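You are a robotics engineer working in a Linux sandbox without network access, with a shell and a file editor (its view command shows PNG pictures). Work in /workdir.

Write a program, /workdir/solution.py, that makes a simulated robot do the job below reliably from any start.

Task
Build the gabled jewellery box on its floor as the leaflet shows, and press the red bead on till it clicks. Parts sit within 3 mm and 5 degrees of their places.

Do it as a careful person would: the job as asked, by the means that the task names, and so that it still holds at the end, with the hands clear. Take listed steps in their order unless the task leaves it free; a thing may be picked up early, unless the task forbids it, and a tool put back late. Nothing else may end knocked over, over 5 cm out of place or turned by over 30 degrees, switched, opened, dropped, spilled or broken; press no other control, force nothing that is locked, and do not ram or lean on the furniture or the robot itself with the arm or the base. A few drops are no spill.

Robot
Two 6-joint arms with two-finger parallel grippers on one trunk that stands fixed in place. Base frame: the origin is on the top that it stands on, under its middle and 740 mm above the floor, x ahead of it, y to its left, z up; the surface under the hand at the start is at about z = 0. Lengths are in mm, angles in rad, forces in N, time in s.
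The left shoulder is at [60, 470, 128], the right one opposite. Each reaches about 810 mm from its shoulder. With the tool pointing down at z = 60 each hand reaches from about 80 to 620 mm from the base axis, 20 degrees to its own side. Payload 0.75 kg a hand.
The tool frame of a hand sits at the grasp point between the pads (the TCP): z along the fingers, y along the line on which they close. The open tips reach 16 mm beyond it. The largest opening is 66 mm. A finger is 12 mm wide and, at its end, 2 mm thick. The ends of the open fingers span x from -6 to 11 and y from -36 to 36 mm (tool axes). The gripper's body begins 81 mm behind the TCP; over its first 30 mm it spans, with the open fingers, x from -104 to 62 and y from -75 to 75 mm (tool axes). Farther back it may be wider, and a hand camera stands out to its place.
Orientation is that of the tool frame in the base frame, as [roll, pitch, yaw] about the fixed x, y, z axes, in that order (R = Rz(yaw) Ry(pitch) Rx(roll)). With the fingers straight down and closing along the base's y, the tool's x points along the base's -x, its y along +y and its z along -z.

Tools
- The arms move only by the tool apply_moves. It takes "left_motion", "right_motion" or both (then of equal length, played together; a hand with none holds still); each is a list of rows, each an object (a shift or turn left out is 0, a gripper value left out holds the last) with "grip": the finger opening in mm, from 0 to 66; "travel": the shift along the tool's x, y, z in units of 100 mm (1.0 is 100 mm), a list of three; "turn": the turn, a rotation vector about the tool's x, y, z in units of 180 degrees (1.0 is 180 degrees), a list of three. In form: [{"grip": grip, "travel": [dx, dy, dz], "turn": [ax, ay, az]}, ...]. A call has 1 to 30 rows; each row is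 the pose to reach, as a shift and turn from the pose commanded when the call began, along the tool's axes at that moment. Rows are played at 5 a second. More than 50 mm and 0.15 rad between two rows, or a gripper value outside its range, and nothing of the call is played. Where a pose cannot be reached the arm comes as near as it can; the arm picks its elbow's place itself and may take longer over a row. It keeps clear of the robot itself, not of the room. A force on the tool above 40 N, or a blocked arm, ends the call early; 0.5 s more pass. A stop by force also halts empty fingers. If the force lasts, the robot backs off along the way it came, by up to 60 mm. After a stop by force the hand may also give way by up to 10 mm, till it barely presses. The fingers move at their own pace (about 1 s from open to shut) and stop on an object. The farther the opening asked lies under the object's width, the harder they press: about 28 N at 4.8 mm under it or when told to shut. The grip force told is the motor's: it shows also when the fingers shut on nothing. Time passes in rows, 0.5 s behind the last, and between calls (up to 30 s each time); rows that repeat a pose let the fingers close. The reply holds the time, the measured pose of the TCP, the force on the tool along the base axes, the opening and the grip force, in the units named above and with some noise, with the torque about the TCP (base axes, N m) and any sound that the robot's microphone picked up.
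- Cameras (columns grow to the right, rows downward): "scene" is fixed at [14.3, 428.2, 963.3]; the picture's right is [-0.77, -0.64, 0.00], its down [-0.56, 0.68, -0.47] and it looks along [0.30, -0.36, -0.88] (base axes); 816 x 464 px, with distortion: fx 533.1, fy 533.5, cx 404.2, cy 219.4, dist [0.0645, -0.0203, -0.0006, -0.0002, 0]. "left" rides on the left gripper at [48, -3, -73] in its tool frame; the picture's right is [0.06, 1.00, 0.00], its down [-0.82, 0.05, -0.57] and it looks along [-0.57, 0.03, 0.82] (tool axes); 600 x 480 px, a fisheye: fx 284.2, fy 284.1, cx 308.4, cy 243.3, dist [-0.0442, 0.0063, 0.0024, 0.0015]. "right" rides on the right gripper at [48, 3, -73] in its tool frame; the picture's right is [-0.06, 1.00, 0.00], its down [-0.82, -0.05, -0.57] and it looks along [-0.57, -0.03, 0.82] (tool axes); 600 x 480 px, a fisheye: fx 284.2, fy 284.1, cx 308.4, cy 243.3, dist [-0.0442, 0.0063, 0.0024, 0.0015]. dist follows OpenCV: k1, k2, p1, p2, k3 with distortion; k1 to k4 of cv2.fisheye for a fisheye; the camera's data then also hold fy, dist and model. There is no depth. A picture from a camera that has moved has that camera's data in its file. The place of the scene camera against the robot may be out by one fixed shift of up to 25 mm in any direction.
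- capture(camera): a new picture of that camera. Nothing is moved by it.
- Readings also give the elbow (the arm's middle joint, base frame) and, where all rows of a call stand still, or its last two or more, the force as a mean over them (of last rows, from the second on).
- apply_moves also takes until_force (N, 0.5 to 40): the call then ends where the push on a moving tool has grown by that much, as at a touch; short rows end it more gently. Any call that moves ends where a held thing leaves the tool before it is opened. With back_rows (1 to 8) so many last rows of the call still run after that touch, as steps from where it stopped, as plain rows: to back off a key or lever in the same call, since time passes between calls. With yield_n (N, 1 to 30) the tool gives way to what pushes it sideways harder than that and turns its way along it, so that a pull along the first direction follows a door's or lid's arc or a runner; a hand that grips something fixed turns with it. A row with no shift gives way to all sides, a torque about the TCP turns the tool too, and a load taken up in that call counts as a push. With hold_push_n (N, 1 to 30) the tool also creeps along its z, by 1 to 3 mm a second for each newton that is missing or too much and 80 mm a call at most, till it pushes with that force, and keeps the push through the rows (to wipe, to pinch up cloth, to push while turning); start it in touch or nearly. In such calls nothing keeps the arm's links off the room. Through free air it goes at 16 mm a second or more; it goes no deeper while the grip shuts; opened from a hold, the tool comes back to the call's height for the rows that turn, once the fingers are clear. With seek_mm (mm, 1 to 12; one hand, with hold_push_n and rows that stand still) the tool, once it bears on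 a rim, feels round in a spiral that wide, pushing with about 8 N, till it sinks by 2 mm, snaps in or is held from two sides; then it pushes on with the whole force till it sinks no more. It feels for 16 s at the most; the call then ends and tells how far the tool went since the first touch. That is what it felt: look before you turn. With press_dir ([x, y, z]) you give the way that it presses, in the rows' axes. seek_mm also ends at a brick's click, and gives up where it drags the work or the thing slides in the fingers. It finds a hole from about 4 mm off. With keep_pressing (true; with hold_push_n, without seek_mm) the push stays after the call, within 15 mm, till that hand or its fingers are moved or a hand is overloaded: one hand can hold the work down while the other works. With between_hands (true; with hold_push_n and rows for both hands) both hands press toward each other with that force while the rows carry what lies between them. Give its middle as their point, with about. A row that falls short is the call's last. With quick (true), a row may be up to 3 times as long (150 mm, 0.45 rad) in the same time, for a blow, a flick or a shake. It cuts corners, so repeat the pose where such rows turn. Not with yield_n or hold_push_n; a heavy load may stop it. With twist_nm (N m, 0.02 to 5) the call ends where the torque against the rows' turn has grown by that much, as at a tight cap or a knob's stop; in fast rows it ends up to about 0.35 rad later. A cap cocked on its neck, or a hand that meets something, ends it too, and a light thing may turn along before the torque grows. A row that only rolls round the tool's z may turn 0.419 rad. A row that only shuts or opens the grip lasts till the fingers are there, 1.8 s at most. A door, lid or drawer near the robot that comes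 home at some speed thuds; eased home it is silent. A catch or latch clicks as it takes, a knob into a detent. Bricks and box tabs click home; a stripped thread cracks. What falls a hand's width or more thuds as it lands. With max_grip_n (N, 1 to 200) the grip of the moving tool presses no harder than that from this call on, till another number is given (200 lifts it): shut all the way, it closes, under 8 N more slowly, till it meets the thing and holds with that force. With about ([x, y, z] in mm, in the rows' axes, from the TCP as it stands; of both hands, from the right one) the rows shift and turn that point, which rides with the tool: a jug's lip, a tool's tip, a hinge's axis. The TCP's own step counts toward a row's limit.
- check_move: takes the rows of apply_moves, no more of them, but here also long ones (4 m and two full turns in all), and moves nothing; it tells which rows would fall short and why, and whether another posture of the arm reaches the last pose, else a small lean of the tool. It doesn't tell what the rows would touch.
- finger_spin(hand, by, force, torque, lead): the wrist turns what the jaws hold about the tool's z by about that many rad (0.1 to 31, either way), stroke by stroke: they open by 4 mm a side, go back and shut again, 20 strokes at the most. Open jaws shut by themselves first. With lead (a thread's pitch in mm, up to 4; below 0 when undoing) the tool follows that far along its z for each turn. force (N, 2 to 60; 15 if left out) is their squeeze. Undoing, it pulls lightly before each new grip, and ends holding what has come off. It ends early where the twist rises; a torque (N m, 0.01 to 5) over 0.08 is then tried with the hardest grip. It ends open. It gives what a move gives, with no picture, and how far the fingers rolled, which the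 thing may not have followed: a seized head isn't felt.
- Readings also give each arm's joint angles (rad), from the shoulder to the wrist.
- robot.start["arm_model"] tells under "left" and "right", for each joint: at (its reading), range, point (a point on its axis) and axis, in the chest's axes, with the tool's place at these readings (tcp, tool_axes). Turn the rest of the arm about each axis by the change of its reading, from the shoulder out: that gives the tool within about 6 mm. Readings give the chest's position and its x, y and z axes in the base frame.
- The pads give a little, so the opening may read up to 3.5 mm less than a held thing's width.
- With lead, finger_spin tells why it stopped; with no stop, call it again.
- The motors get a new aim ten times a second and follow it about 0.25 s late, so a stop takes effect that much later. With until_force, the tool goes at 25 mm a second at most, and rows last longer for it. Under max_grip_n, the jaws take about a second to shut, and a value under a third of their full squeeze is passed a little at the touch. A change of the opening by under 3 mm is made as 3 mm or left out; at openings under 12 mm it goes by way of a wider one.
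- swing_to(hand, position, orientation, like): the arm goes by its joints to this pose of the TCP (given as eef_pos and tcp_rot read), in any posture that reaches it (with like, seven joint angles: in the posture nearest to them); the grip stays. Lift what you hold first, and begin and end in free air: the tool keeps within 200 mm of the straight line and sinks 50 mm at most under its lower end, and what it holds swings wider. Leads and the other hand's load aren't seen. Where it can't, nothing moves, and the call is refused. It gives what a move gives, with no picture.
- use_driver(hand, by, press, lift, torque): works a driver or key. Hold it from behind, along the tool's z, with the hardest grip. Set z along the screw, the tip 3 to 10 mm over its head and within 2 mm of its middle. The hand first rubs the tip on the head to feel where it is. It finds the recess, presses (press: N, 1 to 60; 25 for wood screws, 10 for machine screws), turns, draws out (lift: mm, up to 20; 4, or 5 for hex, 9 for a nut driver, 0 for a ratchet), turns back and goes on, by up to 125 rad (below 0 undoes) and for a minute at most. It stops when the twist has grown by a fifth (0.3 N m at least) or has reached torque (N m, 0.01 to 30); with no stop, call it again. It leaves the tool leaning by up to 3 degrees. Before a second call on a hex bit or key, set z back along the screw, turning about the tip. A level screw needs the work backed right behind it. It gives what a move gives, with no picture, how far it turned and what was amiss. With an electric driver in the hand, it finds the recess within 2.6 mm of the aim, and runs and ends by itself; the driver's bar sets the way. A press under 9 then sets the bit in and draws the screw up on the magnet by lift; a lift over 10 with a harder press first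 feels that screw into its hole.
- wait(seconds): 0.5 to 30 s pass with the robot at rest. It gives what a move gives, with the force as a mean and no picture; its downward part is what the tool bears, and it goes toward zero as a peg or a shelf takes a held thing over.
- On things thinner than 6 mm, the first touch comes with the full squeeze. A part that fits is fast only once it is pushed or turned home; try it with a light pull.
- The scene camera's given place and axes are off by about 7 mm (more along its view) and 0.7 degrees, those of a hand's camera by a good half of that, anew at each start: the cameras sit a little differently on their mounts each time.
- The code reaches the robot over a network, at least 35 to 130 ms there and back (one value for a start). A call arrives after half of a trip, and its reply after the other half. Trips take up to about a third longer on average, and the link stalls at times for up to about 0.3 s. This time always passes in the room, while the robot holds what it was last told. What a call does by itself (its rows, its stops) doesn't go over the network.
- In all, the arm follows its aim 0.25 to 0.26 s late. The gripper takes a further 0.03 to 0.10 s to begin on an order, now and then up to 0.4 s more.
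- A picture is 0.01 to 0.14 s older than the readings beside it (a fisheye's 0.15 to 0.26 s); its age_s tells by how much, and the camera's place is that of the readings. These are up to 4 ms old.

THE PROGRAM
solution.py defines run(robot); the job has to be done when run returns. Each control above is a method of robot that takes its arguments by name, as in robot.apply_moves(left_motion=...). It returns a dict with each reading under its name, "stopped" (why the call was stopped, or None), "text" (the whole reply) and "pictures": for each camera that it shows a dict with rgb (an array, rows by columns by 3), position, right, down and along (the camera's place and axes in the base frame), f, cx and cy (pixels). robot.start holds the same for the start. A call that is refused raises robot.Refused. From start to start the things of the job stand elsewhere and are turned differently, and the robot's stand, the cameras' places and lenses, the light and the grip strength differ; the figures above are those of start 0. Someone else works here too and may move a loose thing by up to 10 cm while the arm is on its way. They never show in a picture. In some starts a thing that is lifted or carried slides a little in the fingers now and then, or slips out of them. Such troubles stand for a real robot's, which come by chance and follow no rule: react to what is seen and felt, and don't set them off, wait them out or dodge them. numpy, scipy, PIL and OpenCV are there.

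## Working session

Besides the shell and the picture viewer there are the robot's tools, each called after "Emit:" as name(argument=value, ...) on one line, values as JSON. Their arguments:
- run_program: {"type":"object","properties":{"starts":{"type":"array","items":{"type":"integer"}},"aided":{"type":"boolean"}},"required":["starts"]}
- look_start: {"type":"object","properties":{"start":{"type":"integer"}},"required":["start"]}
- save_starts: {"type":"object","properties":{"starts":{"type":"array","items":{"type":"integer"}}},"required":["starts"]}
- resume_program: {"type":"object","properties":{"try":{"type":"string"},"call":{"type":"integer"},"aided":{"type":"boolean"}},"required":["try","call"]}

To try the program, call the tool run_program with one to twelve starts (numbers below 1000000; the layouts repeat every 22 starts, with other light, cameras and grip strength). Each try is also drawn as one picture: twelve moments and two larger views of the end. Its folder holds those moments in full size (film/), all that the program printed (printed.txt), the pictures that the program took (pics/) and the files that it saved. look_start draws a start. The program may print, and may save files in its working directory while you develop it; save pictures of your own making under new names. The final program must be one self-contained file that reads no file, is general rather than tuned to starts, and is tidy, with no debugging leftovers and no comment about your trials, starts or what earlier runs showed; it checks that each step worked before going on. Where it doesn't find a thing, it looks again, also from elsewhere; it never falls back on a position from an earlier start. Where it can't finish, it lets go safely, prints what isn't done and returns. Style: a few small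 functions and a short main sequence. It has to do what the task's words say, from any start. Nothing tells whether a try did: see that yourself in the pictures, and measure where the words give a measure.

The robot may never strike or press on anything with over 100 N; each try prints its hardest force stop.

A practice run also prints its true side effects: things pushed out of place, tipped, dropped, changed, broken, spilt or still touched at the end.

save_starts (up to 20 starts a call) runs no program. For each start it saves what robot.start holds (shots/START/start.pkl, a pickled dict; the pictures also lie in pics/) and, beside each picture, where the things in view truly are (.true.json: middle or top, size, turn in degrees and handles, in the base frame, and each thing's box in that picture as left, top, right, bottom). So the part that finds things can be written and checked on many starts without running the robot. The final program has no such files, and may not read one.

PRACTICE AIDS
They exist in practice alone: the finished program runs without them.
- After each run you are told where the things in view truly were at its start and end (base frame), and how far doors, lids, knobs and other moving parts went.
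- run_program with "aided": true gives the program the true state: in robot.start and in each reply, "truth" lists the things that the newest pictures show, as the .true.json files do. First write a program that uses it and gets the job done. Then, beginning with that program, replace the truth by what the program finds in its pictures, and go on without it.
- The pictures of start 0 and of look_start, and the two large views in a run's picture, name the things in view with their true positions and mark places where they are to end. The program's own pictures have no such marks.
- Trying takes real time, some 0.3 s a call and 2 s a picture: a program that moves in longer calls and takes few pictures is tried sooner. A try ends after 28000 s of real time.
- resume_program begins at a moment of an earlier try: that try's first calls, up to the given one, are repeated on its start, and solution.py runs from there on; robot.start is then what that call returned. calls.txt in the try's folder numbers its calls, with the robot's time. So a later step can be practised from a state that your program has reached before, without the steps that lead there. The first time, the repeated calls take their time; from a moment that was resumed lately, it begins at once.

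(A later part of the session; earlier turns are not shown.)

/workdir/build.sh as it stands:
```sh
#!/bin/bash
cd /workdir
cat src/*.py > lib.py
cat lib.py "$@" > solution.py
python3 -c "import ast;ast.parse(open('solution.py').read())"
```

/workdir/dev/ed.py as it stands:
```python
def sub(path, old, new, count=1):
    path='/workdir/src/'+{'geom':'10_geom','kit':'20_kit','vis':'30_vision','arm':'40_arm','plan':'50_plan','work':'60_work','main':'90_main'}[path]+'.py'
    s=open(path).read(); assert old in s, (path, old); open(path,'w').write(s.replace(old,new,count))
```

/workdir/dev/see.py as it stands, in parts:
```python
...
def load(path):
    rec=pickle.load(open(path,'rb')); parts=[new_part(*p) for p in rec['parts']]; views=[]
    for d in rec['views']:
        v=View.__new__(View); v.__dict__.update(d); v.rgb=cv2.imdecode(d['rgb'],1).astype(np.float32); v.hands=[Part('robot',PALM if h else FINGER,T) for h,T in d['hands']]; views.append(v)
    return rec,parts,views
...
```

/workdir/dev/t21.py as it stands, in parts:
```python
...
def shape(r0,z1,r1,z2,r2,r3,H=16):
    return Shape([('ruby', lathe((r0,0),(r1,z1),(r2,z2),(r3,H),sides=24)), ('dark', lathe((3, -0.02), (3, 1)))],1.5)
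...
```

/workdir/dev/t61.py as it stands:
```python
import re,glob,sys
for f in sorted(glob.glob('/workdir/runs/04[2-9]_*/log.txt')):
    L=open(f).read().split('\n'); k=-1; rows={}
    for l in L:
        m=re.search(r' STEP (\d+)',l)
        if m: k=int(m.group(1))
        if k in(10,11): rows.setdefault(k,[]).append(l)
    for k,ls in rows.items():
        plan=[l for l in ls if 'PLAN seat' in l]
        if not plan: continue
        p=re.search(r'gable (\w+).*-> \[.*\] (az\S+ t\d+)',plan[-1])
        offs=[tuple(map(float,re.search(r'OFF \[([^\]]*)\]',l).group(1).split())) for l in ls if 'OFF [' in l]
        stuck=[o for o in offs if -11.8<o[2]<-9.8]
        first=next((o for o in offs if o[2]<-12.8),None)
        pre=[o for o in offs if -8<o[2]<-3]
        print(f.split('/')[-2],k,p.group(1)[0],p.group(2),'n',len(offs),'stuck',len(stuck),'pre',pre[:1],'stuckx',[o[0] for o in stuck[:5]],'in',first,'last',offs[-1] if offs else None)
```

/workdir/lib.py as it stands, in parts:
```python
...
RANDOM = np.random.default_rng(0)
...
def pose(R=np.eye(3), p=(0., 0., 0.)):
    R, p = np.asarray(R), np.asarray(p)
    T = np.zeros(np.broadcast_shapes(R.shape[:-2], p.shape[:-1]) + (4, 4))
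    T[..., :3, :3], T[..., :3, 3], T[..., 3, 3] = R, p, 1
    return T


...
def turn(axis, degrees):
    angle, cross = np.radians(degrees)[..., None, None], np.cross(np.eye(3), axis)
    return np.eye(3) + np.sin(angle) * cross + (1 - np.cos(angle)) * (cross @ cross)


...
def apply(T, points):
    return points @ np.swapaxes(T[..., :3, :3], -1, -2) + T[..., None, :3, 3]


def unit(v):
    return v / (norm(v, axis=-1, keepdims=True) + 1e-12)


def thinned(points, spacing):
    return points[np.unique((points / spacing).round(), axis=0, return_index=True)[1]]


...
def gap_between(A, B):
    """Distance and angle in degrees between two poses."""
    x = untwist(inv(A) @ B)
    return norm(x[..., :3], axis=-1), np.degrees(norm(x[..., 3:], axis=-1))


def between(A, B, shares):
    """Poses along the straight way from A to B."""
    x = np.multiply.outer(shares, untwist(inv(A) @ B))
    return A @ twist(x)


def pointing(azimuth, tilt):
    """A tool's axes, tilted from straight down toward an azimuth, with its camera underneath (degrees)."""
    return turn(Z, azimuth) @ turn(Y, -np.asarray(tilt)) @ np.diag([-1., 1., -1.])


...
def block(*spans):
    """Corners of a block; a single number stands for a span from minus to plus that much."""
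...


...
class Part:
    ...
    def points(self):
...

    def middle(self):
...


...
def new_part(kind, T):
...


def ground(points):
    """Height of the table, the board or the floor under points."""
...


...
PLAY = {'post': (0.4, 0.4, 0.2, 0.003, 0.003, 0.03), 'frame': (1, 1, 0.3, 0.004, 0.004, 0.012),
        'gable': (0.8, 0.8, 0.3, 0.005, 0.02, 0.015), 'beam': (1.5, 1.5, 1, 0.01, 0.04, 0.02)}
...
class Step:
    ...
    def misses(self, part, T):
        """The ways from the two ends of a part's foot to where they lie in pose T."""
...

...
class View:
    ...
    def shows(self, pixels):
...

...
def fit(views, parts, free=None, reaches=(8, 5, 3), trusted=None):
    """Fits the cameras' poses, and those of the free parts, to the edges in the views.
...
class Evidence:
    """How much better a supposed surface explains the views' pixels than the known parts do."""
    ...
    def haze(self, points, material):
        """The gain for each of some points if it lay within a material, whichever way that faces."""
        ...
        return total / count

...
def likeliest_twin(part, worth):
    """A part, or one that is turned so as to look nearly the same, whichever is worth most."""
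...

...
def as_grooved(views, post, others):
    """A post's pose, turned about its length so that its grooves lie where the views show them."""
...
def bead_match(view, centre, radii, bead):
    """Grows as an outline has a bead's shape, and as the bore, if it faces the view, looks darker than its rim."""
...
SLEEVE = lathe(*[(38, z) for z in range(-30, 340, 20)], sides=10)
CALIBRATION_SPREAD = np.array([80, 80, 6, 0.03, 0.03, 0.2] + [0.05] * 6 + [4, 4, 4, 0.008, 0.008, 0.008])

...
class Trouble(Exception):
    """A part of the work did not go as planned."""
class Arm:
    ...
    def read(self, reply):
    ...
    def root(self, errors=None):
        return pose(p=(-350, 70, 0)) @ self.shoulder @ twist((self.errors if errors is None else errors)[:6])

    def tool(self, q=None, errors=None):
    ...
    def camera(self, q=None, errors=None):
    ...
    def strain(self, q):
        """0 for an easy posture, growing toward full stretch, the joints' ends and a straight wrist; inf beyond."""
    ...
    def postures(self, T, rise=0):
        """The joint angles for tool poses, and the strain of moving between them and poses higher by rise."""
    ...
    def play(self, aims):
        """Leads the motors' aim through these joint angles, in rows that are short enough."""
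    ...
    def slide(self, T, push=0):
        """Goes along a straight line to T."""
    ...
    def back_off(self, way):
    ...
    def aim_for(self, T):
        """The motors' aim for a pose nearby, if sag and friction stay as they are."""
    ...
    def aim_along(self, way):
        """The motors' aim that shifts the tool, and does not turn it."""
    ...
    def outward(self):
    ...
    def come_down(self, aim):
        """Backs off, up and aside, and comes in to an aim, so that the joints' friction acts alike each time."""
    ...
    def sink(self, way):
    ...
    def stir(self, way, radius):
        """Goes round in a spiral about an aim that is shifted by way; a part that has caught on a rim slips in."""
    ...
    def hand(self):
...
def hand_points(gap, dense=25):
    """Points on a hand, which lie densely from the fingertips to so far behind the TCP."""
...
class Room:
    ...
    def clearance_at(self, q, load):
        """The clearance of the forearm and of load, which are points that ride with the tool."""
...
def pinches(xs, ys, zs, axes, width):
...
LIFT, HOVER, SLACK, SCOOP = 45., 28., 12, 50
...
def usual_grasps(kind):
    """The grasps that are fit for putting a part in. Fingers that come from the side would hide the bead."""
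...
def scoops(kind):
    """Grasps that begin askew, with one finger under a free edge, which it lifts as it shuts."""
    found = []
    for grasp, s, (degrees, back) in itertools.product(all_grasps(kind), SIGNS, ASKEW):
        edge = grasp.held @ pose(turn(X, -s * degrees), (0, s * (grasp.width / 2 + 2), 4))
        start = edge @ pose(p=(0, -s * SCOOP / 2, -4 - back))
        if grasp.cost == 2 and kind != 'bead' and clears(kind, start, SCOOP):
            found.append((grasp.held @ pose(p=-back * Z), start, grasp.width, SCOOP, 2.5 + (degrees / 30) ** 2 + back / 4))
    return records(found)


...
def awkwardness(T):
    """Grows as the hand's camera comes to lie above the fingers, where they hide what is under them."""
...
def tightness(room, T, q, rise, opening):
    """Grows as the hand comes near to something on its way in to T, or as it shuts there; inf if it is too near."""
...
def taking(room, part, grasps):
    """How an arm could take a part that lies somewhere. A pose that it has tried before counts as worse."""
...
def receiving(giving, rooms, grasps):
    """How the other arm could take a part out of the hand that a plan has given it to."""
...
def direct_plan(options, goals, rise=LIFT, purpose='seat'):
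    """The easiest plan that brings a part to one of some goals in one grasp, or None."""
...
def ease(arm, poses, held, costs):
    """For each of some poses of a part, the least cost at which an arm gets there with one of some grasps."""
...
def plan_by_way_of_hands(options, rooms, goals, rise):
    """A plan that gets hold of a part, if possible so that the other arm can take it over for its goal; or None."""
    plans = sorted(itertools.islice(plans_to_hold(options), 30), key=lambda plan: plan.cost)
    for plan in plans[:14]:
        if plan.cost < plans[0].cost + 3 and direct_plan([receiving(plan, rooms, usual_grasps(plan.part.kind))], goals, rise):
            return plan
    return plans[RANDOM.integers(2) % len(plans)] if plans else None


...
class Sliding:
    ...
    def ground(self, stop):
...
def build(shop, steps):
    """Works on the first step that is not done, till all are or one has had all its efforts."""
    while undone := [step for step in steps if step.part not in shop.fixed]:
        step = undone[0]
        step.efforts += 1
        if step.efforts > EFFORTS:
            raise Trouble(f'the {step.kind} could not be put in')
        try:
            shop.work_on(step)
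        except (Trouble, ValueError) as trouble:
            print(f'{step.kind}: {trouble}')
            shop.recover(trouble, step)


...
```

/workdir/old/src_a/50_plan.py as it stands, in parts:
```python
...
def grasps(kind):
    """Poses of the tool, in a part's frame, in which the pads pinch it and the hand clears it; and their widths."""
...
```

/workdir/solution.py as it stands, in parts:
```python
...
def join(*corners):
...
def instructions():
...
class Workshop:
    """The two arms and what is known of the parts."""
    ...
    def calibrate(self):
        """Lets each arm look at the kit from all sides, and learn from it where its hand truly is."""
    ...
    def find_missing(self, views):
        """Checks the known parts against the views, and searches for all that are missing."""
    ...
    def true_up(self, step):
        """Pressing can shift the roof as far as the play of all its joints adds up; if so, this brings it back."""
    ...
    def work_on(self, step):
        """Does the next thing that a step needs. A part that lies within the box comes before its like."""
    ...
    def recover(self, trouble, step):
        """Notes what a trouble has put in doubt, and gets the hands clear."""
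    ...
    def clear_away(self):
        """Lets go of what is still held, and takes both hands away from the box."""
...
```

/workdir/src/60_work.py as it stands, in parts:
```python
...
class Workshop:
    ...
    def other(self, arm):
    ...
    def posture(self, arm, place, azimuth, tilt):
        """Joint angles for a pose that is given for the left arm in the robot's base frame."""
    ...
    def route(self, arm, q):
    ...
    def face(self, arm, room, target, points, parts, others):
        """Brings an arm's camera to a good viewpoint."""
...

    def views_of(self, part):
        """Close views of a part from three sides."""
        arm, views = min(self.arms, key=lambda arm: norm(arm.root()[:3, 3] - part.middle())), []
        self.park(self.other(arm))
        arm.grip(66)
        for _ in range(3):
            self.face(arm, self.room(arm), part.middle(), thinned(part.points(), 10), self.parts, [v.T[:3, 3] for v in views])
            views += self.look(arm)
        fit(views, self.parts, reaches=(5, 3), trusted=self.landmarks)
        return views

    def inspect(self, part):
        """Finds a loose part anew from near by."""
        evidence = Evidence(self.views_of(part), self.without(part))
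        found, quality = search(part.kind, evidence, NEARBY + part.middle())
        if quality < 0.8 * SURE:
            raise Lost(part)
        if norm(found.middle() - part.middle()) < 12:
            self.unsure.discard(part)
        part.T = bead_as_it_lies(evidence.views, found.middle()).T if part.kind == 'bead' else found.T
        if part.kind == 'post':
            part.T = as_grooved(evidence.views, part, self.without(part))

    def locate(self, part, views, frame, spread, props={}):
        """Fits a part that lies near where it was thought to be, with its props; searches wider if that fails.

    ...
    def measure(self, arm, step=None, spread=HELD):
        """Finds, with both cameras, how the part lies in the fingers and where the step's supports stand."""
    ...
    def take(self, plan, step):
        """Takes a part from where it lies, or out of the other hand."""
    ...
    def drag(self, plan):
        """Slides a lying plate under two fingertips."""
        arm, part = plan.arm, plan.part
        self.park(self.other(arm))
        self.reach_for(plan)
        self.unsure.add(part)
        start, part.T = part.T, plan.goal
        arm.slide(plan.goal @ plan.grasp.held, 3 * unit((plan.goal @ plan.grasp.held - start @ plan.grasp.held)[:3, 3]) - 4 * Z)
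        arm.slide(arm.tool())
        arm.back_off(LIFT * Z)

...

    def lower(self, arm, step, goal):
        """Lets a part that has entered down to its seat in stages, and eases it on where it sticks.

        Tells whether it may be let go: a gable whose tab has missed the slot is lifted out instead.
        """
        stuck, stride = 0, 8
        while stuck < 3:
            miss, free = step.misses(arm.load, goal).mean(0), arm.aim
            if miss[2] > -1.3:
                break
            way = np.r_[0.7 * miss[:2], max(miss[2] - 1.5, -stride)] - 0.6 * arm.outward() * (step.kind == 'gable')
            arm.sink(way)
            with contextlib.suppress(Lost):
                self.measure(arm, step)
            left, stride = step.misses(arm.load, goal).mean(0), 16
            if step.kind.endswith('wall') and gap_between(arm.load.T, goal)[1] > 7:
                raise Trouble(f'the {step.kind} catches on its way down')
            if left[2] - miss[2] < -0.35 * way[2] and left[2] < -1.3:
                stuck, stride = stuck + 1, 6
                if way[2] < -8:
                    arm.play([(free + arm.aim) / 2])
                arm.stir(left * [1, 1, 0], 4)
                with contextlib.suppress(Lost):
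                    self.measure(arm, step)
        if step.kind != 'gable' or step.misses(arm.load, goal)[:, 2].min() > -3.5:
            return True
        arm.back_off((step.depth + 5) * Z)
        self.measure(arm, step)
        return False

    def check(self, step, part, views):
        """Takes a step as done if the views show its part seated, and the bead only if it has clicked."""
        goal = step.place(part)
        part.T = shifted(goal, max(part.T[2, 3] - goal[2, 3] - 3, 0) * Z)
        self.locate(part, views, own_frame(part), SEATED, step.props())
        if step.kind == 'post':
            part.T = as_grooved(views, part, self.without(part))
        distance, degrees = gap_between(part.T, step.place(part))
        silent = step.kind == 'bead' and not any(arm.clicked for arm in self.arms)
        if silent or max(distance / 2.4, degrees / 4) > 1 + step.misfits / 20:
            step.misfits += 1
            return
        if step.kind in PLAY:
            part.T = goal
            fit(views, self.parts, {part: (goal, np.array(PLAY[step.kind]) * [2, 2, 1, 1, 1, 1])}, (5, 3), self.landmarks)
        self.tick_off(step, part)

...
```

```bash
cd /workdir && awk 'length>120{print FILENAME":"FNR": "$0}' src/*.py | cut -c5-
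```

```text
10_geom.py:169:             steps = [np.linspace(a + 0.2, b - 0.2, int((b - a) / spacing) + 2) for a, b in zip(flat.min(0), flat.max(0))]
20_kit.py:47:     return [('pale', block(2.5, half, (0, 75)))] + [('band', block(2.52, half - 0.1, z)) for z in ((0.1, 5.5), (69.7, 74.9))]
30_vision.py:246:         """For each view: the colours at some points, how well the known parts explain them, and whether they are in sight."""
30_vision.py:319:         scores = np.array([haze.take(offsets + k).mean(1) for k in ((middles - points[0]) / cell).round().astype(int) @ strides])
30_vision.py:410:     """Up to 1 if the -x face of a post in pose T is darker along its middle, down to -1 if not; 0 if it is out of sight."""
30_vision.py:432: BEAD_TURNS = [np.eye(3), turn(Y, 180), *(turn(Z, azimuth) @ turn(Y, tilt) for tilt in (90, 138) for azimuth in range(0, 360, 10))]
30_vision.py:472:     return max(beads, key=lambda bead: np.mean([bead_match(*each, bead) for each in outlines]) + 0.06 * (bead is beads[0]))
50_plan.py:66:         """Lengths of the swings between stops, which count more up high, near the board's edges and over other things."""
50_plan.py:75:         """Postures to swing through in order to get to goal, or None. A part is carried where a fall would do least harm."""
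50_plan.py:145:     'beam': pinches([0], [-80, -45, 45, 80], [0, 5.3, 10.5], [X], 17) + pinches([-3, 3], [-80, -35, 35, 80], [5.3], [Z], 11),
50_plan.py:197:             found.append((grasp.held @ pose(p=-back * Z), start, grasp.width, SCOOP, 2.5 + (degrees / 30) ** 2 + back / 4))
50_plan.py:207:         T = side @ pose(turn(Y, 90) @ pointing(azimuth, tilt), (-half, 0, level)) @ pose(p=(-2, 0, -17 - 0.09 * abs(tilt)))
50_plan.py:278:     places = pose(Rotation.random(1500, RANDOM).as_matrix(), RANDOM.uniform((-170, 20, 200), (-90, 120, 280), (1500, 3)))
50_plan.py:296:     giver, offered = cKDTree(apply(giving.grasp.held, hand_points(giving.grasp.width + SLACK))), cKDTree(part.shape.points)
50_plan.py:321:     for cost, i, k in sorted((cost, i, k) for i, holds in enumerate(options) for k, cost in enumerate(holds.costs) if cost < np.inf):
50_plan.py:338:                 cost = costs[g, k] + holds.check(k) + tightness(holds.room, ends[g, k], q[g, k], rise, holds.grasps.opening[k])
50_plan.py:368:     costs += np.min([ease(room.arm, places, grasps.held, grasps.cost + (room.arm.postures(ends, rise)[1] + awkwardness(ends)).min(0))
50_plan.py:372:         onward = plan and direct_plan([taking(room, new_part(part.kind, places[k]), grasps) for room in rooms], goals, rise)
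50_plan.py:391:         if plan.cost < plans[0].cost + 3 and direct_plan([receiving(plan, rooms, usual_grasps(plan.part.kind))], goals, rise):
50_plan.py:418:         return np.isfinite(self.things.query(apply(self.ground(stop), self.outline + 9 * Z), distance_upper_bound=7)[0]).sum()
60_work.py:8: COUNTS = {'frame': 1, 'insert': 1, 'panel': 2, 'long wall': 2, 'short wall': 2, 'gable': 2, 'beam': 1, 'post': 4, 'bead': 1}
60_work.py:120:                 q = self.posture(arm, place + RANDOM.uniform(-25, 25, 3) + 30 * Z, azimuth + RANDOM.uniform(-15, 15), tilt)
60_work.py:121:                 if arm.strain(q) < np.inf and self.room(arm).clearance_at(q, hand_points(66)) > 25 and self.route(arm, q):
60_work.py:170:             self.face(arm, self.room(arm), part.middle(), thinned(part.points(), 10), self.parts, [v.T[:3, 3] for v in views])
60_work.py:236:         self.face(watcher, self.room(watcher), part.middle(), thinned(part.points(), 10), self.parts + arm.hand(), [arm.camera()[:3, 3]])
60_work.py:238:         part.T = as_grooved(views, part, others) if part.kind == 'post' else likeliest_twin(part, Evidence(views, others).gain).T
60_work.py:293:         arm.slide(plan.goal @ plan.grasp.held, 3 * unit((plan.goal @ plan.grasp.held - start @ plan.grasp.held)[:3, 3]) - 4 * Z)
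60_work.py:338:             arm.come_down(arm.aim_along(share * miss) if straight else arm.aim_for(between(arm.load.T, goal, share) @ arm.grasp))
60_work.py:449:             fit(views, self.parts, {part: (goal, np.array(PLAY[step.kind]) * [2, 2, 1, 1, 1, 1])}, (5, 3), self.landmarks)
60_work.py:523:         parts = [arm.load] if arm else [part for part in self.parts if part.kind == step.kind and part not in self.fixed]
```

```bash
cd /workdir/dev && cat > e1.py <<'E'
from ed import sub
sub('geom', """            steps = [np.linspace(a + 0.2, b - 0.2, int((b - a) / spacing) + 2) for a, b in zip(flat.min(0), flat.max(0))]
""", """            spans = zip(flat.min(0), flat.max(0))
            steps = [np.linspace(a + 0.2, b - 0.2, int((b - a) / spacing) + 2) for a, b in spans]
""")
sub('kit', """    return [('pale', block(2.5, half, (0, 75)))] + [('band', block(2.52, half - 0.1, z)) for z in ((0.1, 5.5), (69.7, 74.9))]
""", """    bands = [('band', block(2.52, half - 0.1, z)) for z in ((0.1, 5.5), (69.7, 74.9))]
    return [('pale', block(2.5, half, (0, 75)))] + bands
""")
sub('vis', '''"""For each view: the colours at some points, how well the known parts explain them, and whether they are in sight."""''',
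 '''"""For each view: the colours at some points, how well the known parts explain them, and which are in sight."""''')
sub('vis', """        scores = np.array([haze.take(offsets + k).mean(1) for k in ((middles - points[0]) / cell).round().astype(int) @ strides])
""", """        indices = ((middles - points[0]) / cell).round().astype(int) @ strides
        scores = np.array([haze.take(offsets + k).mean(1) for k in indices])
""")
sub('vis', '''"""Up to 1 if the -x face of a post in pose T is darker along its middle, down to -1 if not; 0 if it is out of sight."""''',
 '''"""Up to 1 if the -x face of a post in pose T is darker along its middle, down to -1 if not; 0 if it is hidden."""''')
sub('vis', """BEAD_TURNS = [np.eye(3), turn(Y, 180), *(turn(Z, azimuth) @ turn(Y, tilt) for tilt in (90, 138) for azimuth in range(0, 360, 10))]
""", """BEAD_TURNS = [np.eye(3), turn(Y, 180)] + [
    turn(Z, azimuth) @ turn(Y, tilt) for tilt in (90, 138) for azimuth in range(0, 360, 10)]
""")
sub('vis', """    return max(beads, key=lambda bead: np.mean([bead_match(*each, bead) for each in outlines]) + 0.06 * (bead is beads[0]))
""", """    matches = [np.mean([bead_match(*each, bead) for each in outlines]) + 0.06 * (bead is beads[0]) for bead in beads]
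    return beads[np.argmax(matches)]
""")
sub('plan', '''"""Lengths of the swings between stops, which count more up high, near the board's edges and over other things."""''',
 '''"""Lengths of the swings between stops; they count more up high, near the board's edges and over things."""''')
sub('plan', '''"""Postures to swing through in order to get to goal, or None. A part is carried where a fall would do least harm."""''',
 '''"""Postures to swing through to get to goal, or None. A part is carried where a fall would do least harm."""''')
sub('plan', """[X], 17) + pinches([-3, 3], [-80, -35, 35, 80], [5.3], [Z], 11),""", """[X], 17)
    + pinches([-3, 3], [-80, -35, 35, 80], [5.3], [Z], 11),""")
sub('plan', """            found.append((grasp.held @ pose(p=-back * Z), start, grasp.width, SCOOP, 2.5 + (degrees / 30) ** 2 + back / 4))
""", """            cost = 2.5 + (degrees / 30) ** 2 + back / 4
            found.append((grasp.held @ pose(p=-back * Z), start, grasp.width, SCOOP, cost))
""")
sub('plan', """        T = side @ pose(turn(Y, 90) @ pointing(azimuth, tilt), (-half, 0, level)) @ pose(p=(-2, 0, -17 - 0.09 * abs(tilt)))
""", """        tips = side @ pose(turn(Y, 90) @ pointing(azimuth, tilt), (-half, 0, level))
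        T = tips @ pose(p=(-2, 0, -17 - 0.09 * abs(tilt)))
""")
sub('plan', """    places = pose(Rotation.random(1500, RANDOM).as_matrix(), RANDOM.uniform((-170, 20, 200), (-90, 120, 280), (1500, 3)))
    places = places @ part.shape.centred
""", """    turns = Rotation.random(1500, RANDOM).as_matrix()
    places = pose(turns, RANDOM.uniform((-170, 20, 200), (-90, 120, 280), (1500, 3))) @ part.shape.centred
""")
sub('plan', """    giver, offered = cKDTree(apply(giving.grasp.held, hand_points(giving.grasp.width + SLACK))), cKDTree(part.shape.points)
""", """    giver = cKDTree(apply(giving.grasp.held, hand_points(giving.grasp.width + SLACK)))
    offered = cKDTree(part.shape.points)
""")
sub('plan', """    found = []
    for cost, i, k in sorted((cost, i, k) for i, holds in enumerate(options) for k, cost in enumerate(holds.costs) if cost < np.inf):
""", """    choices = [(cost, i, k) for i, holds in enumerate(options) for k, cost in enumerate(holds.costs) if cost < np.inf]
    found = []
    for cost, i, k in sorted(choices):
""")
sub('plan', """                cost = costs[g, k] + holds.check(k) + tightness(holds.room, ends[g, k], q[g, k], rise, holds.grasps.opening[k])
""", """                cost = costs[g, k] + holds.check(k)
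                cost += tightness(holds.room, ends[g, k], q[g, k], rise, holds.grasps.opening[k])
""")
sub('plan', """    costs += np.min([ease(room.arm, places, grasps.held, grasps.cost + (room.arm.postures(ends, rise)[1] + awkwardness(ends)).min(0))
                     for room in rooms], 0)
""", """    seating = {room.arm: grasps.cost + (room.arm.postures(ends, rise)[1] + awkwardness(ends)).min(0) for room in rooms}
    costs += np.min([ease(arm, places, grasps.held, seating[arm]) for arm in seating], 0)
""")
sub('plan', """        onward = plan and direct_plan([taking(room, new_part(part.kind, places[k]), grasps) for room in rooms], goals, rise)
""", """        resting = new_part(part.kind, places[k])
        onward = plan and direct_plan([taking(room, resting, grasps) for room in rooms], goals, rise)
""")
sub('plan', """    for plan in plans[:14]:
        if plan.cost < plans[0].cost + 3 and direct_plan([receiving(plan, rooms, usual_grasps(plan.part.kind))], goals, rise):
""", """    grasps = usual_grasps(options[0].part.kind)
    for plan in plans[:14]:
        if plan.cost < plans[0].cost + 3 and direct_plan([receiving(plan, rooms, grasps)], goals, rise):
""")
sub('plan', """        return np.isfinite(self.things.query(apply(self.ground(stop), self.outline + 9 * Z), distance_upper_bound=7)[0]).sum()
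""", """        points = apply(self.ground(stop), self.outline + 9 * Z)
        return np.isfinite(self.things.query(points, distance_upper_bound=7)[0]).sum()
""")
sub('work', """COUNTS = {'frame': 1, 'insert': 1, 'panel': 2, 'long wall': 2, 'short wall': 2, 'gable': 2, 'beam': 1, 'post': 4, 'bead': 1}
""", """COUNTS = {'frame': 1, 'insert': 1, 'panel': 2, 'long wall': 2, 'short wall': 2, 'gable': 2, 'beam': 1, 'post': 4,
          'bead': 1}
""")
sub('work', """                q = self.posture(arm, place + RANDOM.uniform(-25, 25, 3) + 30 * Z, azimuth + RANDOM.uniform(-15, 15), tilt)
                if arm.strain(q) < np.inf and self.room(arm).clearance_at(q, hand_points(66)) > 25 and self.route(arm, q):
""", """                place = place + RANDOM.uniform(-25, 25, 3) + 30 * Z
                q = self.posture(arm, place, azimuth + RANDOM.uniform(-15, 15), tilt)
                free = arm.strain(q) < np.inf and self.room(arm).clearance_at(q, hand_points(66)) > 25
                if free and self.route(arm, q):
""")
sub('work', """            self.face(arm, self.room(arm), part.middle(), thinned(part.points(), 10), self.parts, [v.T[:3, 3] for v in views])
""", """            self.face_part(arm, part, self.parts, [view.T[:3, 3] for view in views])
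""")
sub('work', """    def views_of(self, part):
""", """    def face_part(self, arm, part, parts, others):
        self.face(arm, self.room(arm), part.middle(), thinned(part.points(), 10), parts, others)

    def views_of(self, part):
""")
sub('work', """        self.face(watcher, self.room(watcher), part.middle(), thinned(part.points(), 10), self.parts + arm.hand(), [arm.camera()[:3, 3]])
""", """        self.face_part(watcher, part, self.parts + arm.hand(), [arm.camera()[:3, 3]])
""")
sub('work', """        part.T = as_grooved(views, part, others) if part.kind == 'post' else likeliest_twin(part, Evidence(views, others).gain).T
""", """        if part.kind == 'post':
            part.T = as_grooved(views, part, others)
        else:
            part.T = likeliest_twin(part, Evidence(views, others).gain).T
""")
sub('work', """        start, part.T = part.T, plan.goal
        arm.slide(plan.goal @ plan.grasp.held, 3 * unit((plan.goal @ plan.grasp.held - start @ plan.grasp.held)[:3, 3]) - 4 * Z)
""", """        start, end, part.T = part.T @ plan.grasp.held, plan.goal @ plan.grasp.held, plan.goal
        arm.slide(end, 3 * unit((end - start)[:3, 3]) - 4 * Z)
""")
sub('work', """            arm.come_down(arm.aim_along(share * miss) if straight else arm.aim_for(between(arm.load.T, goal, share) @ arm.grasp))
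""", """            nearer = between(arm.load.T, goal, share) @ arm.grasp
            arm.come_down(arm.aim_along(share * miss) if straight else arm.aim_for(nearer))
""")
sub('work', """            part.T = goal
            fit(views, self.parts, {part: (goal, np.array(PLAY[step.kind]) * [2, 2, 1, 1, 1, 1])}, (5, 3), self.landmarks)
""", """            part.T, play = goal, np.array(PLAY[step.kind]) * [2, 2, 1, 1, 1, 1]
            fit(views, self.parts, {part: (goal, play)}, (5, 3), self.landmarks)
""")
sub('work', """        parts = [arm.load] if arm else [part for part in self.parts if part.kind == step.kind and part not in self.fixed]
""", """        loose = [part for part in self.parts if part.kind == step.kind and part not in self.fixed]
        parts = [arm.load] if arm else loose
""")
# gable
old=open('/workdir/src/60_work.py').read()
a=old.index("    def lower(self"); b=old.index("    def check(self")
new='''    def way_left(self, arm, step, goal):
        """The way that the held part has still to go; by the arm's readings alone where too little of it shows."""
        with contextlib.suppress(Lost):
            self.measure(arm, step)
        return step.misses(arm.load, goal).mean(0)

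    def lower(self, arm, step, goal):
        """Lets a part that has entered down to its seat in stages, and eases it on where it sticks.

        Tells whether it may be let go: a gable whose tab has missed the slot is lifted out instead.
        """
        miss, stuck, stride, tabbed = step.misses(arm.load, goal).mean(0), 0, 8, step.kind == 'gable'
        drift = 0.6 * (arm.outward() + arm.tool()[:3, 2] * [1, 1, 0]) * tabbed
        while stuck < 3 and miss[2] <= -1.3:
            before, free, way = miss, arm.aim, np.r_[0.7 * miss[:2], max(miss[2] - 1.5, -stride)] - drift
            arm.sink(way)
            miss, stride = self.way_left(arm, step, goal), 16
            if step.kind.endswith('wall') and gap_between(arm.load.T, goal)[1] > 7:
                raise Trouble(f'the {step.kind} catches on its way down')
            if miss[2] - before[2] < -0.35 * way[2] and miss[2] < -1.3:
                if tabbed or way[2] < -8:
                    arm.play([free if tabbed else (free + arm.aim) / 2])
                arm.stir(miss * [1, 1, 0] - drift, step.stir if tabbed else 4)
                miss, stuck, stride = self.way_left(arm, step, goal), stuck + 1, 6
        if not tabbed or step.misses(arm.load, goal)[:, 2].min() > -3.5:
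            return True
        arm.back_off((step.depth + 5) * Z)
        self.measure(arm, step)
        return False

'''
open('/workdir/src/60_work.py','w').write(old[:a]+new+old[b:])
sub('arm', "        return pose(p=(-350, 70, 0)) @ self.shoulder", "        return BASE_GUESS @ self.shoulder")
sub('arm', "CALIBRATION_SPREAD =", "BASE_GUESS = pose(p=(-350, 70, 0))\nCALIBRATION_SPREAD =")
sub('main', '''    """Works on the first step that is not done, till all are or one has had all its efforts."""''',
'''    """Works on the first step that is not done, till all are or one has had all its efforts.

    A fit or a search that has nothing to go on raises ValueError, and counts as a trouble like any other.
    """''')
import glob
for i,f in enumerate(sorted(glob.glob('/workdir/src/*.py'))):
    s=open(f).read().strip('\n')+'\n'
    open(f,'w').write(('\n\n' if i else '')+s)
E
python3 e1.py && cd .. && awk 'length>120{print FILENAME":"FNR": "$0}' src/*.py; echo 'RESUME, LAST, STOP, MOST = None, 16, False, 45' > dev/cfg.py; ./build.sh dev/cfg.py dev/hook.py; cd dev; export OMP_NUM_THREADS=1; timeout 500 python3 t15.py 048_start44 2>&1 | cut -c1-150 | tail -20
```

```text
gable 432 960 2732 1.5s
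panel 62 580 2299 0.9s
beam 306 1394 5200 2.9s
bead 156 732 0 0.5s
0 post seat left from az-90 t65 v pad [ 0.  0. 52.]  -> [ 41. -80.  64.] az-90 t65 v c0.14 0.2s ['0.1', '0.0']
1 post seat left from az0 t50 v pad [ 0.  0. 64.]  -> [-41. -80.  64.] az-90 t50 v c0.21 0.3s ['0.2', '0.2']
2 post seat left from az-90 t45 v pad [ 0.  0. 64.]  -> [41. 80. 64.] az-0 t45 v c0.18 0.1s ['0.2', '0.2']
3 post seat left from az90 t10 v pad [ 0.  0. 52.]  -> [-41.  80.  64.] az-90 t10 v c0.33 0.1s ['0.3', '0.3']
4 long wall seat right from az90 t30 v pad [ 0.  0. 60.]  -> [41.  0. 66.] az90 t30 v c0.03 0.3s ['0.2', '0.0']
5 long wall seat right from az90 t5 v pad [ 0.  0. 60.]  -> [-41.   0.  66.] az90 t5 v c0.03 0.2s ['0.0', '0.1']
6 short wall seat right from az-90 t20 v pad [ 0.  0. 60.]  -> [ 0. 80. 66.] az-0 t20 v c1.39 0.9s ['0.8', '1.4']
7 short wall seat right from az-90 t20 v pad [ 0.  0. 60.]  -> [  0. -80.  66.] az-0 t20 v c0.73 0.3s ['-', '0.2']
8 insert seat right from az158 t5 v pad [ 0.  0. 42.]  -> [ 0.  0. 54.] az90 t5 v c0.29 0.2s ['1.7', '0.3']
9 frame seat left from az-90 t50 v pad [ 0.  0. 19.]  -> [  0.   0. 116.] az-90 t50 v c0.03 0.0s ['0.0', '0.0']
10 gable seat right from az90 t70 v pad [ 0.  0. 28.]  -> [  0.  62. 138.] az-0 t70 v c0.88 0.9s ['0.9', '0.9']
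11 gable seat right from az0 t0 v pad [ 0.  0. 28.]  -> [  0. -62. 138.] az0 t0 v c0.57 0.7s ['-', '0.6']
12 panel put down left from az-179 t9 v pad [ 3.  0. 16.]  -> [-30. 225.  24.] az30 t10 v c0.72 3.1s ['-', '0.3']
13 panel seat left from az166 t5 v pad [ 3.  0. 16.]  -> [-34.   0. 143.] az0 t50 v c0.81 0.2s ['0.8', '0.3']
14 beam seat right from az103 t5 v pad [ 0.  0. 11.]  -> [  0.   0. 170.] az90 t5 v c0.95 0.1s ['0.2', '0.2']
15 bead seat left from az-89 t30 v pad [ 0.  0. 12.]  -> [  0.   0. 180.] az-60 t30 v c1.32 0.2s ['0.7', '0.1']
```

Emit:
run_program(starts=[44,33,37])

```text
start 44: the program ran to its end; ended at 1359 s after 1032 calls; force stops 0; side effects: none; picture: runs/049_start44/film.png
truly, at the start (base frame, mm): grooved post middle [434.0, 312.0, 60.0], turned -90.0 degrees; grooved post middle [376.0, 312.0, 60.0], turned -90.0 degrees; grooved post middle [318.0, 312.0, 60.0], turned -90.0 degrees; grooved post middle [260.0, 312.0, 60.0], turned -90.0 degrees; long wall middle [264.0, -275.0, 50.0], turned -90.0 degrees; short wall middle [264.0, -422.0, 50.0], turned -90.0 degrees; long wall middle [206.0, -275.0, 50.0], turned -90.0 degrees; short wall middle [206.0, -422.0, 50.0], turned -90.0 degrees; ring insert middle [392.0, -269.0, 38.0], turned -17.0 degrees; eaves frame middle [412.0, 170.0, 24.0], turned -90.0 degrees; pointed gable middle [334.0, -422.0, 45.0], turned -90.0 degrees; pointed gable middle [409.0, -422.0, 45.0], turned -90.0 degrees; roof panel middle [303.0, 170.0, 25.0], turned -90.0 degrees; roof panel middle [182.0, 172.0, 25.0], turned 77.0 degrees; ridge beam middle [119.0, -194.0, 11.0], turned 105.0 degrees; ridge bead middle [204.0, 312.0, 20.0], turned -90.0 degrees
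truly, at the end (base frame, mm): grooved post middle [381.0, 10.0, 64.0], turned 0.0 degrees; grooved post middle [299.0, 10.0, 64.0], turned 90.0 degrees; grooved post middle [298.0, -150.0, 64.0], turned 179.0 degrees; grooved post middle [380.0, -150.0, 64.0], turned -90.0 degrees; short wall middle [340.0, 10.0, 66.0], turned 0.0 degrees; long wall middle [299.0, -71.0, 66.0], turned -90.0 degrees; short wall middle [340.0, -150.0, 66.0], turned 0.0 degrees; eaves frame middle [340.0, -71.0, 116.0], turned -90.0 degrees; pointed gable middle [340.0, -133.0, 137.0], turned -180.0 degrees; pointed gable middle [340.0, -9.0, 137.0], turned -180.0 degrees; roof panel middle [374.0, -71.0, 143.0], turned 90.0 degrees; roof panel middle [305.0, -71.0, 143.0], turned -90.0 degrees; ridge beam middle [339.0, -70.0, 170.0], turned 90.0 degrees; ridge bead middle [339.0, -70.0, 179.0], turned -134.0 degrees; beech block middle [234.0, -645.0, 14.0], turned -90.0 degrees; stain bottle middle [114.0, -632.0, 39.0], turned -90.0 degrees
bead: the bead is not where it was
bead: the bead is not where it was
The box is built and its bead is pressed on.
calls 1025 1359.1

start 33: the program ran to its end; ended at 1314 s after 1067 calls; force stops 0; side effects: none; picture: runs/049_start33/film.png
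truly, at the start (base frame, mm): grooved post middle [434.0, 312.0, 60.0], turned -90.0 degrees; grooved post middle [376.0, 312.0, 60.0], turned -90.0 degrees; grooved post middle [318.0, 312.0, 60.0], turned -90.0 degrees; grooved post middle [260.0, 312.0, 60.0], turned -90.0 degrees; long wall middle [264.0, -275.0, 50.0], turned -90.0 degrees; short wall middle [264.0, -422.0, 50.0], turned -90.0 degrees; long wall middle [206.0, -275.0, 50.0], turned -90.0 degrees; short wall middle [206.0, -422.0, 50.0], turned -90.0 degrees; ring insert middle [400.0, -277.0, 38.0], turned 122.0 degrees; eaves frame middle [412.0, 170.0, 24.0], turned -90.0 degrees; pointed gable middle [334.0, -422.0, 45.0], turned -90.0 degrees; pointed gable middle [409.0, -422.0, 45.0], turned -90.0 degrees; roof panel middle [303.0, 170.0, 25.0], turned -90.0 degrees; roof panel middle [164.0, 125.0, 23.0], turned 81.0 degrees; ridge beam middle [109.0, -298.0, 17.0], turned 140.0 degrees; ridge bead middle [186.0, -3.0, 20.0], turned 129.0 degrees
truly, at the end (base frame, mm): grooved post middle [380.0, 11.0, 64.0], turned 0.0 degrees; grooved post middle [298.0, 10.0, 64.0], turned 91.0 degrees; grooved post middle [298.0, -150.0, 64.0], turned -180.0 degrees; grooved post middle [381.0, -150.0, 64.0], turned -90.0 degrees; short wall middle [338.0, 10.0, 66.0], turned -179.0 degrees; long wall middle [298.0, -71.0, 66.0], turned -90.0 degrees; short wall middle [339.0, -150.0, 66.0], turned 1.0 degrees; eaves frame middle [340.0, -70.0, 116.0], turned -90.0 degrees; pointed gable middle [340.0, -132.0, 137.0], turned -180.0 degrees; roof panel middle [374.0, -70.0, 143.0], turned 90.0 degrees; roof panel middle [305.0, -70.0, 143.0], turned -90.0 degrees; ridge beam middle [340.0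, -71.0, 170.0], turned 90.0 degrees; ridge bead middle [340.0, -71.0, 179.0], turned 129.0 degrees; beech block middle [234.0, -645.0, 14.0], turned -90.0 degrees; stain bottle middle [114.0, -632.0, 39.0], turned -90.0 degrees; wax brush middle [119.0, -712.0, 45.0], turned -90.0 degrees
The box is built and its bead is pressed on.
calls 1066 1314.2

start 37: the program ran to its end; ended at 1365 s after 998 calls; force stops 0; side effects: none; picture: runs/049_start37/film.png
truly, at the start (base frame, mm): grooved post middle [434.0, 312.0, 60.0], turned -90.0 degrees; grooved post middle [376.0, 312.0, 60.0], turned -90.0 degrees; grooved post middle [318.0, 312.0, 60.0], turned -90.0 degrees; grooved post middle [260.0, 312.0, 60.0], turned -90.0 degrees; long wall middle [264.0, -275.0, 50.0], turned -90.0 degrees; short wall middle [264.0, -422.0, 50.0], turned -90.0 degrees; long wall middle [206.0, -275.0, 50.0], turned -90.0 degrees; short wall middle [206.0, -422.0, 50.0], turned -90.0 degrees; ring insert middle [357.0, -236.0, 38.0], turned 176.0 degrees; eaves frame middle [412.0, 170.0, 24.0], turned -90.0 degrees; pointed gable middle [334.0, -422.0, 45.0], turned -90.0 degrees; pointed gable middle [409.0, -422.0, 45.0], turned -90.0 degrees; roof panel middle [303.0, 170.0, 25.0], turned -90.0 degrees; roof panel middle [114.0, 273.0, 13.0], turned -89.0 degrees; ridge beam middle [161.0, 63.0, 19.0], turned 108.0 degrees; ridge bead middle [245.0, 182.0, 20.0], turned -18.0 degrees
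truly, at the end (base frame, mm): grooved post middle [380.0, 10.0, 64.0], turned 0.0 degrees; grooved post middle [298.0, 10.0, 64.0], turned 90.0 degrees; grooved post middle [298.0, -150.0, 64.0], turned -180.0 degrees; short wall middle [339.0, 10.0, 66.0], turned 0.0 degrees; long wall middle [298.0, -71.0, 66.0], turned -90.0 degrees; short wall middle [339.0, -150.0, 66.0], turned 0.0 degrees; eaves frame middle [339.0, -71.0, 116.0], turned -90.0 degrees; pointed gable middle [338.0, -133.0, 137.0], turned -180.0 degrees; pointed gable middle [338.0, -9.0, 137.0], turned -180.0 degrees; roof panel middle [373.0, -72.0, 143.0], turned 90.0 degrees; roof panel middle [304.0, -72.0, 143.0], turned -90.0 degrees; ridge beam middle [339.0, -71.0, 170.0], turned 90.0 degrees; ridge bead middle [339.0, -71.0, 179.0], turned -76.0 degrees; beech block middle [234.0, -645.0, 14.0], turned -90.0 degrees; stain bottle middle [114.0, -632.0, 39.0], turned -90.0 degrees; wax brush middle [119.0, -712.0, 45.0], turned -90.0 degrees
The box is built and its bead is pressed on.
calls 998 1364.5
```

```bash
cd /workdir && python3 dev/t61.py | grep 049 | cut -c1-170; SKIP="grip|shift" W=170 dev/lg 049_start44 15 16 | head -90
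```

```text
049_start33 10 r az-0 t70 n 8 stuck 2 pre [(0.5, -0.7, -4.4)] stuckx [0.2, 0.5] in (-2.5, -1.5, -16.1) last (-0.5, -0.5, -17.4)
049_start33 11 r az0 t0 n 9 stuck 0 pre [(-0.6, -0.4, -5.5)] stuckx [] in (-0.2, -0.4, -12.9) last (-0.1, 0.1, -17.0)
049_start37 10 r az-0 t70 n 11 stuck 4 pre [(-0.3, -0.6, -5.5)] stuckx [0.2, 0.5, 0.4, 0.5] in (-2.2, -0.8, -16.0) last (-0.6, -0.2, -17.4)
049_start37 11 r az0 t0 n 8 stuck 0 pre [(1.0, -1.4, -5.8)] stuckx [] in (0.3, -1.8, -14.5) last (0.8, -0.1, -17.2)
049_start44 10 r az-0 t70 n 7 stuck 0 pre [(-0.6, -0.4, -5.4)] stuckx [] in (-0.8, -0.2, -13.1) last (-0.1, -0.5, -17.6)
049_start44 11 r az0 t0 n 9 stuck 0 pre [(0.6, -0.6, -5.8)] stuckx [] in (0.2, -1.1, -14.8) last (0.3, -0.3, -16.9)
866 STEP 15 bead
879 v156 INSPECT q0.83 [-135.2 382.3 19.9] up [-0.01 -0.00 1.00] gain [588] cpu 319
879 PLAN seat bead left from [-135 382 20] az-90 t30 pad [0 0 12]  -> [0 0 180] az-60 t30 cost 1.48 cpu 319
883 v157 q-1.00 d0.0/0.0  0.76/0.5
883 TROUBLE Lost('the bead is not where it was') locate <- locate <- reach_for <- take <- carry_out [-135 385 78] [-91 -412 270]
894 v158 INSPECT q0.00 [-135.2 382.3 27.9] up [0.00 0.00 1.00] gain [-1978] cpu 324
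894 TROUBLE Lost('the bead is not where it was') inspect <- make_sure [-126 335 86] [-92 -412 270]
934 found 159 bead[-146 319 21][-0.0 0.0 1.0] missing [] cpu 360
938 REFUSED swing_to it found no way there; nothing moved
939 REFUSED swing_to it found no way there; nothing moved
940 REFUSED swing_to it found no way there; nothing moved
948 v160 INSPECT q0.79 [-145.6 319.0 20.0] up [0.01 -0.00 1.00] gain [659] cpu 365
948 PLAN seat bead left from [-146 319 20] az-0 t30 pad [0 0 12]  -> [0 0 180] az-60 t30 cost 1.42 cpu 365
952 v161 q1.05 d0.4/0.1  0.80/0.6
953 slide l miss [-0.6 -0.7 -0.9][-0.3 0.2 -0.2] F [-0 -0 3] gap 27.8
954 slide l miss [0.6 0.9 0.1][0.2 -0.3 0.1] F [2 0 2] gap 27.8
956 slide l miss [-0.6 0.5 0.5][-0.1 0.1 0.2] F [0 1 -4] gap 14.4
960 watch [-149 -176 292] az50 t55
963 v162 q0.78 d0.7/0.4 [0.5 0.5 29.1][0.3 0.2 0.3] 0.79/1.2 0.85/0.7
967 v163 q0.77 d0.4/0.0 [4.0 -0.1 5.0][0.7 0.4 -0.2] 0.78/0.9 0.86/0.6
971 v164 q0.73 d0.2/0.0 [0.5 0.2 8.3][1.0 0.5 -0.1] 0.79/0.9 0.86/0.5
975 v165 q0.73 d0.2/0.0 [-0.4 -0.6 6.0][0.8 0.4 -0.2] 0.76/0.9 0.86/0.6
976 sink [-0.0 -0.0 -11.0] F [7 -11 2]
979 v166 q0.34 d0.4/0.2 [-0.5 1.0 -7.9][1.1 0.6 -0.2] 0.68/0.9 0.84/0.6
981 slide l miss [0.9 -1.2 2.3][-0.7 -0.2 0.3] F [-5 9 -5] gap 28.3
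984 v167 q0.66 d1.9/0.1 [-0.7 0.3 -9.5][-0.0 0.1 0.0] 0.83/0.9 0.85/0.6
996 v168 q0.80 d0.2/0.2 [0.2 0.3 -8.8][0.1 -0.1 -0.2] 0.82/0.9 0.79/0.5 0.84/0.4
996 PLAN press bead right from [-0 0 180] az60 t15 pad [1 -2 24]  -> [-0 0 180] az60 t15 cost 0.49 cpu 376
1000 v169 q0.82 d0.5/0.1 [-0.2 0.1 -9.0][0.1 -0.1 -0.1] 0.84/0.6
1001 slide r miss [0.8 0.6 1.5][0.2 -0.0 -0.2] F [4 7 3] gap 0.0
1002 slide r miss [0.4 -0.5 0.2][0.2 -0.2 -0.0] F [4 8 2] gap 0.0
1004 bear 3 F [5 6 1] moved [0.4 0.5 -0.4][0.3 -0.2 0.1] gap 0.0 False
1006 bear 6 F [1 1 3] moved [0.3 0.7 0.0][0.2 -0.2 0.3] gap 0.0 False
1007 >> apply_moves None right joints allow a turn about the tool's z of: [3.142, -2.793] | heard: snap
1008 bear 10 F [-1 0 7] moved [0.0 -0.5 -1.1][-0.2 0.1 0.0] gap 0.0 True
1010 bear 3.3333333333333335 F [0 0 6] moved [0.0 -0.0 0.0][0.1 -0.0 -0.0] gap 0.0 True
1012 bear 1 F [2 0 1] moved [0.2 0.2 0.1][-0.1 -0.1 -0.0] gap 0.0 True
1013 slide r miss [-0.1 -0.5 0.1][0.0 0.0 0.0] F [-5 -6 -3] gap 0.0
1013 STEP 16 end
1024 v170 q0.83 d0.5/0.2 [-0.9 -0.2 -9.5][0.3 -0.2 -0.1] 0.76/0.5 0.77/0.3 0.71/0.2
1024 ROOF [0.4 0.0 0.2][-0.1 -0.9 0.1]
```

```bash
cd /workdir && cat > src/90_main.py <<'E'


# ---------------------------------------------------------------- the job

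EFFORTS = 45
TROUBLES = (Trouble, ValueError)  # A fit or a search that has nothing to go on raises ValueError.


def build(shop, steps):
    """Works on the first step that is not done, till all are or one has had all its efforts."""
    while undone := [step for step in steps if step.part not in shop.fixed]:
        step = undone[0]
        step.efforts += 1
        if step.efforts > EFFORTS:
            raise Trouble(f'the {step.kind} could not be put in')
        try:
            shop.work_on(step)
        except TROUBLES as trouble:
            print(f'{step.kind}: {trouble}')
            shop.recover(trouble, step)


def run(robot):
    shop, steps = Workshop(robot), instructions()
    try:
        shop.find_missing(shop.calibrate())
        build(shop, steps)
        shop.true_up(steps[-1])
    except TROUBLES as trouble:
        print(f'Stopped: {trouble}')
    shop.clear_away()
    undone = [step.kind for step in steps if step.part not in shop.fixed]
    print(f'Not done: {", ".join(undone)}.' if undone else 'The box is built and its bead is pressed on.')
E
./build.sh && wc -l solution.py && grep -n -E "open\(|pickle|truth|DEV" solution.py; rm -rf old/src_i; cp -r src old/src_i; cp solution.py old/clean_i.py
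```

```text
2266 solution.py
965:    """One arm. Its readings differ from the truth by a calibration that it learns from its own pictures."""
```

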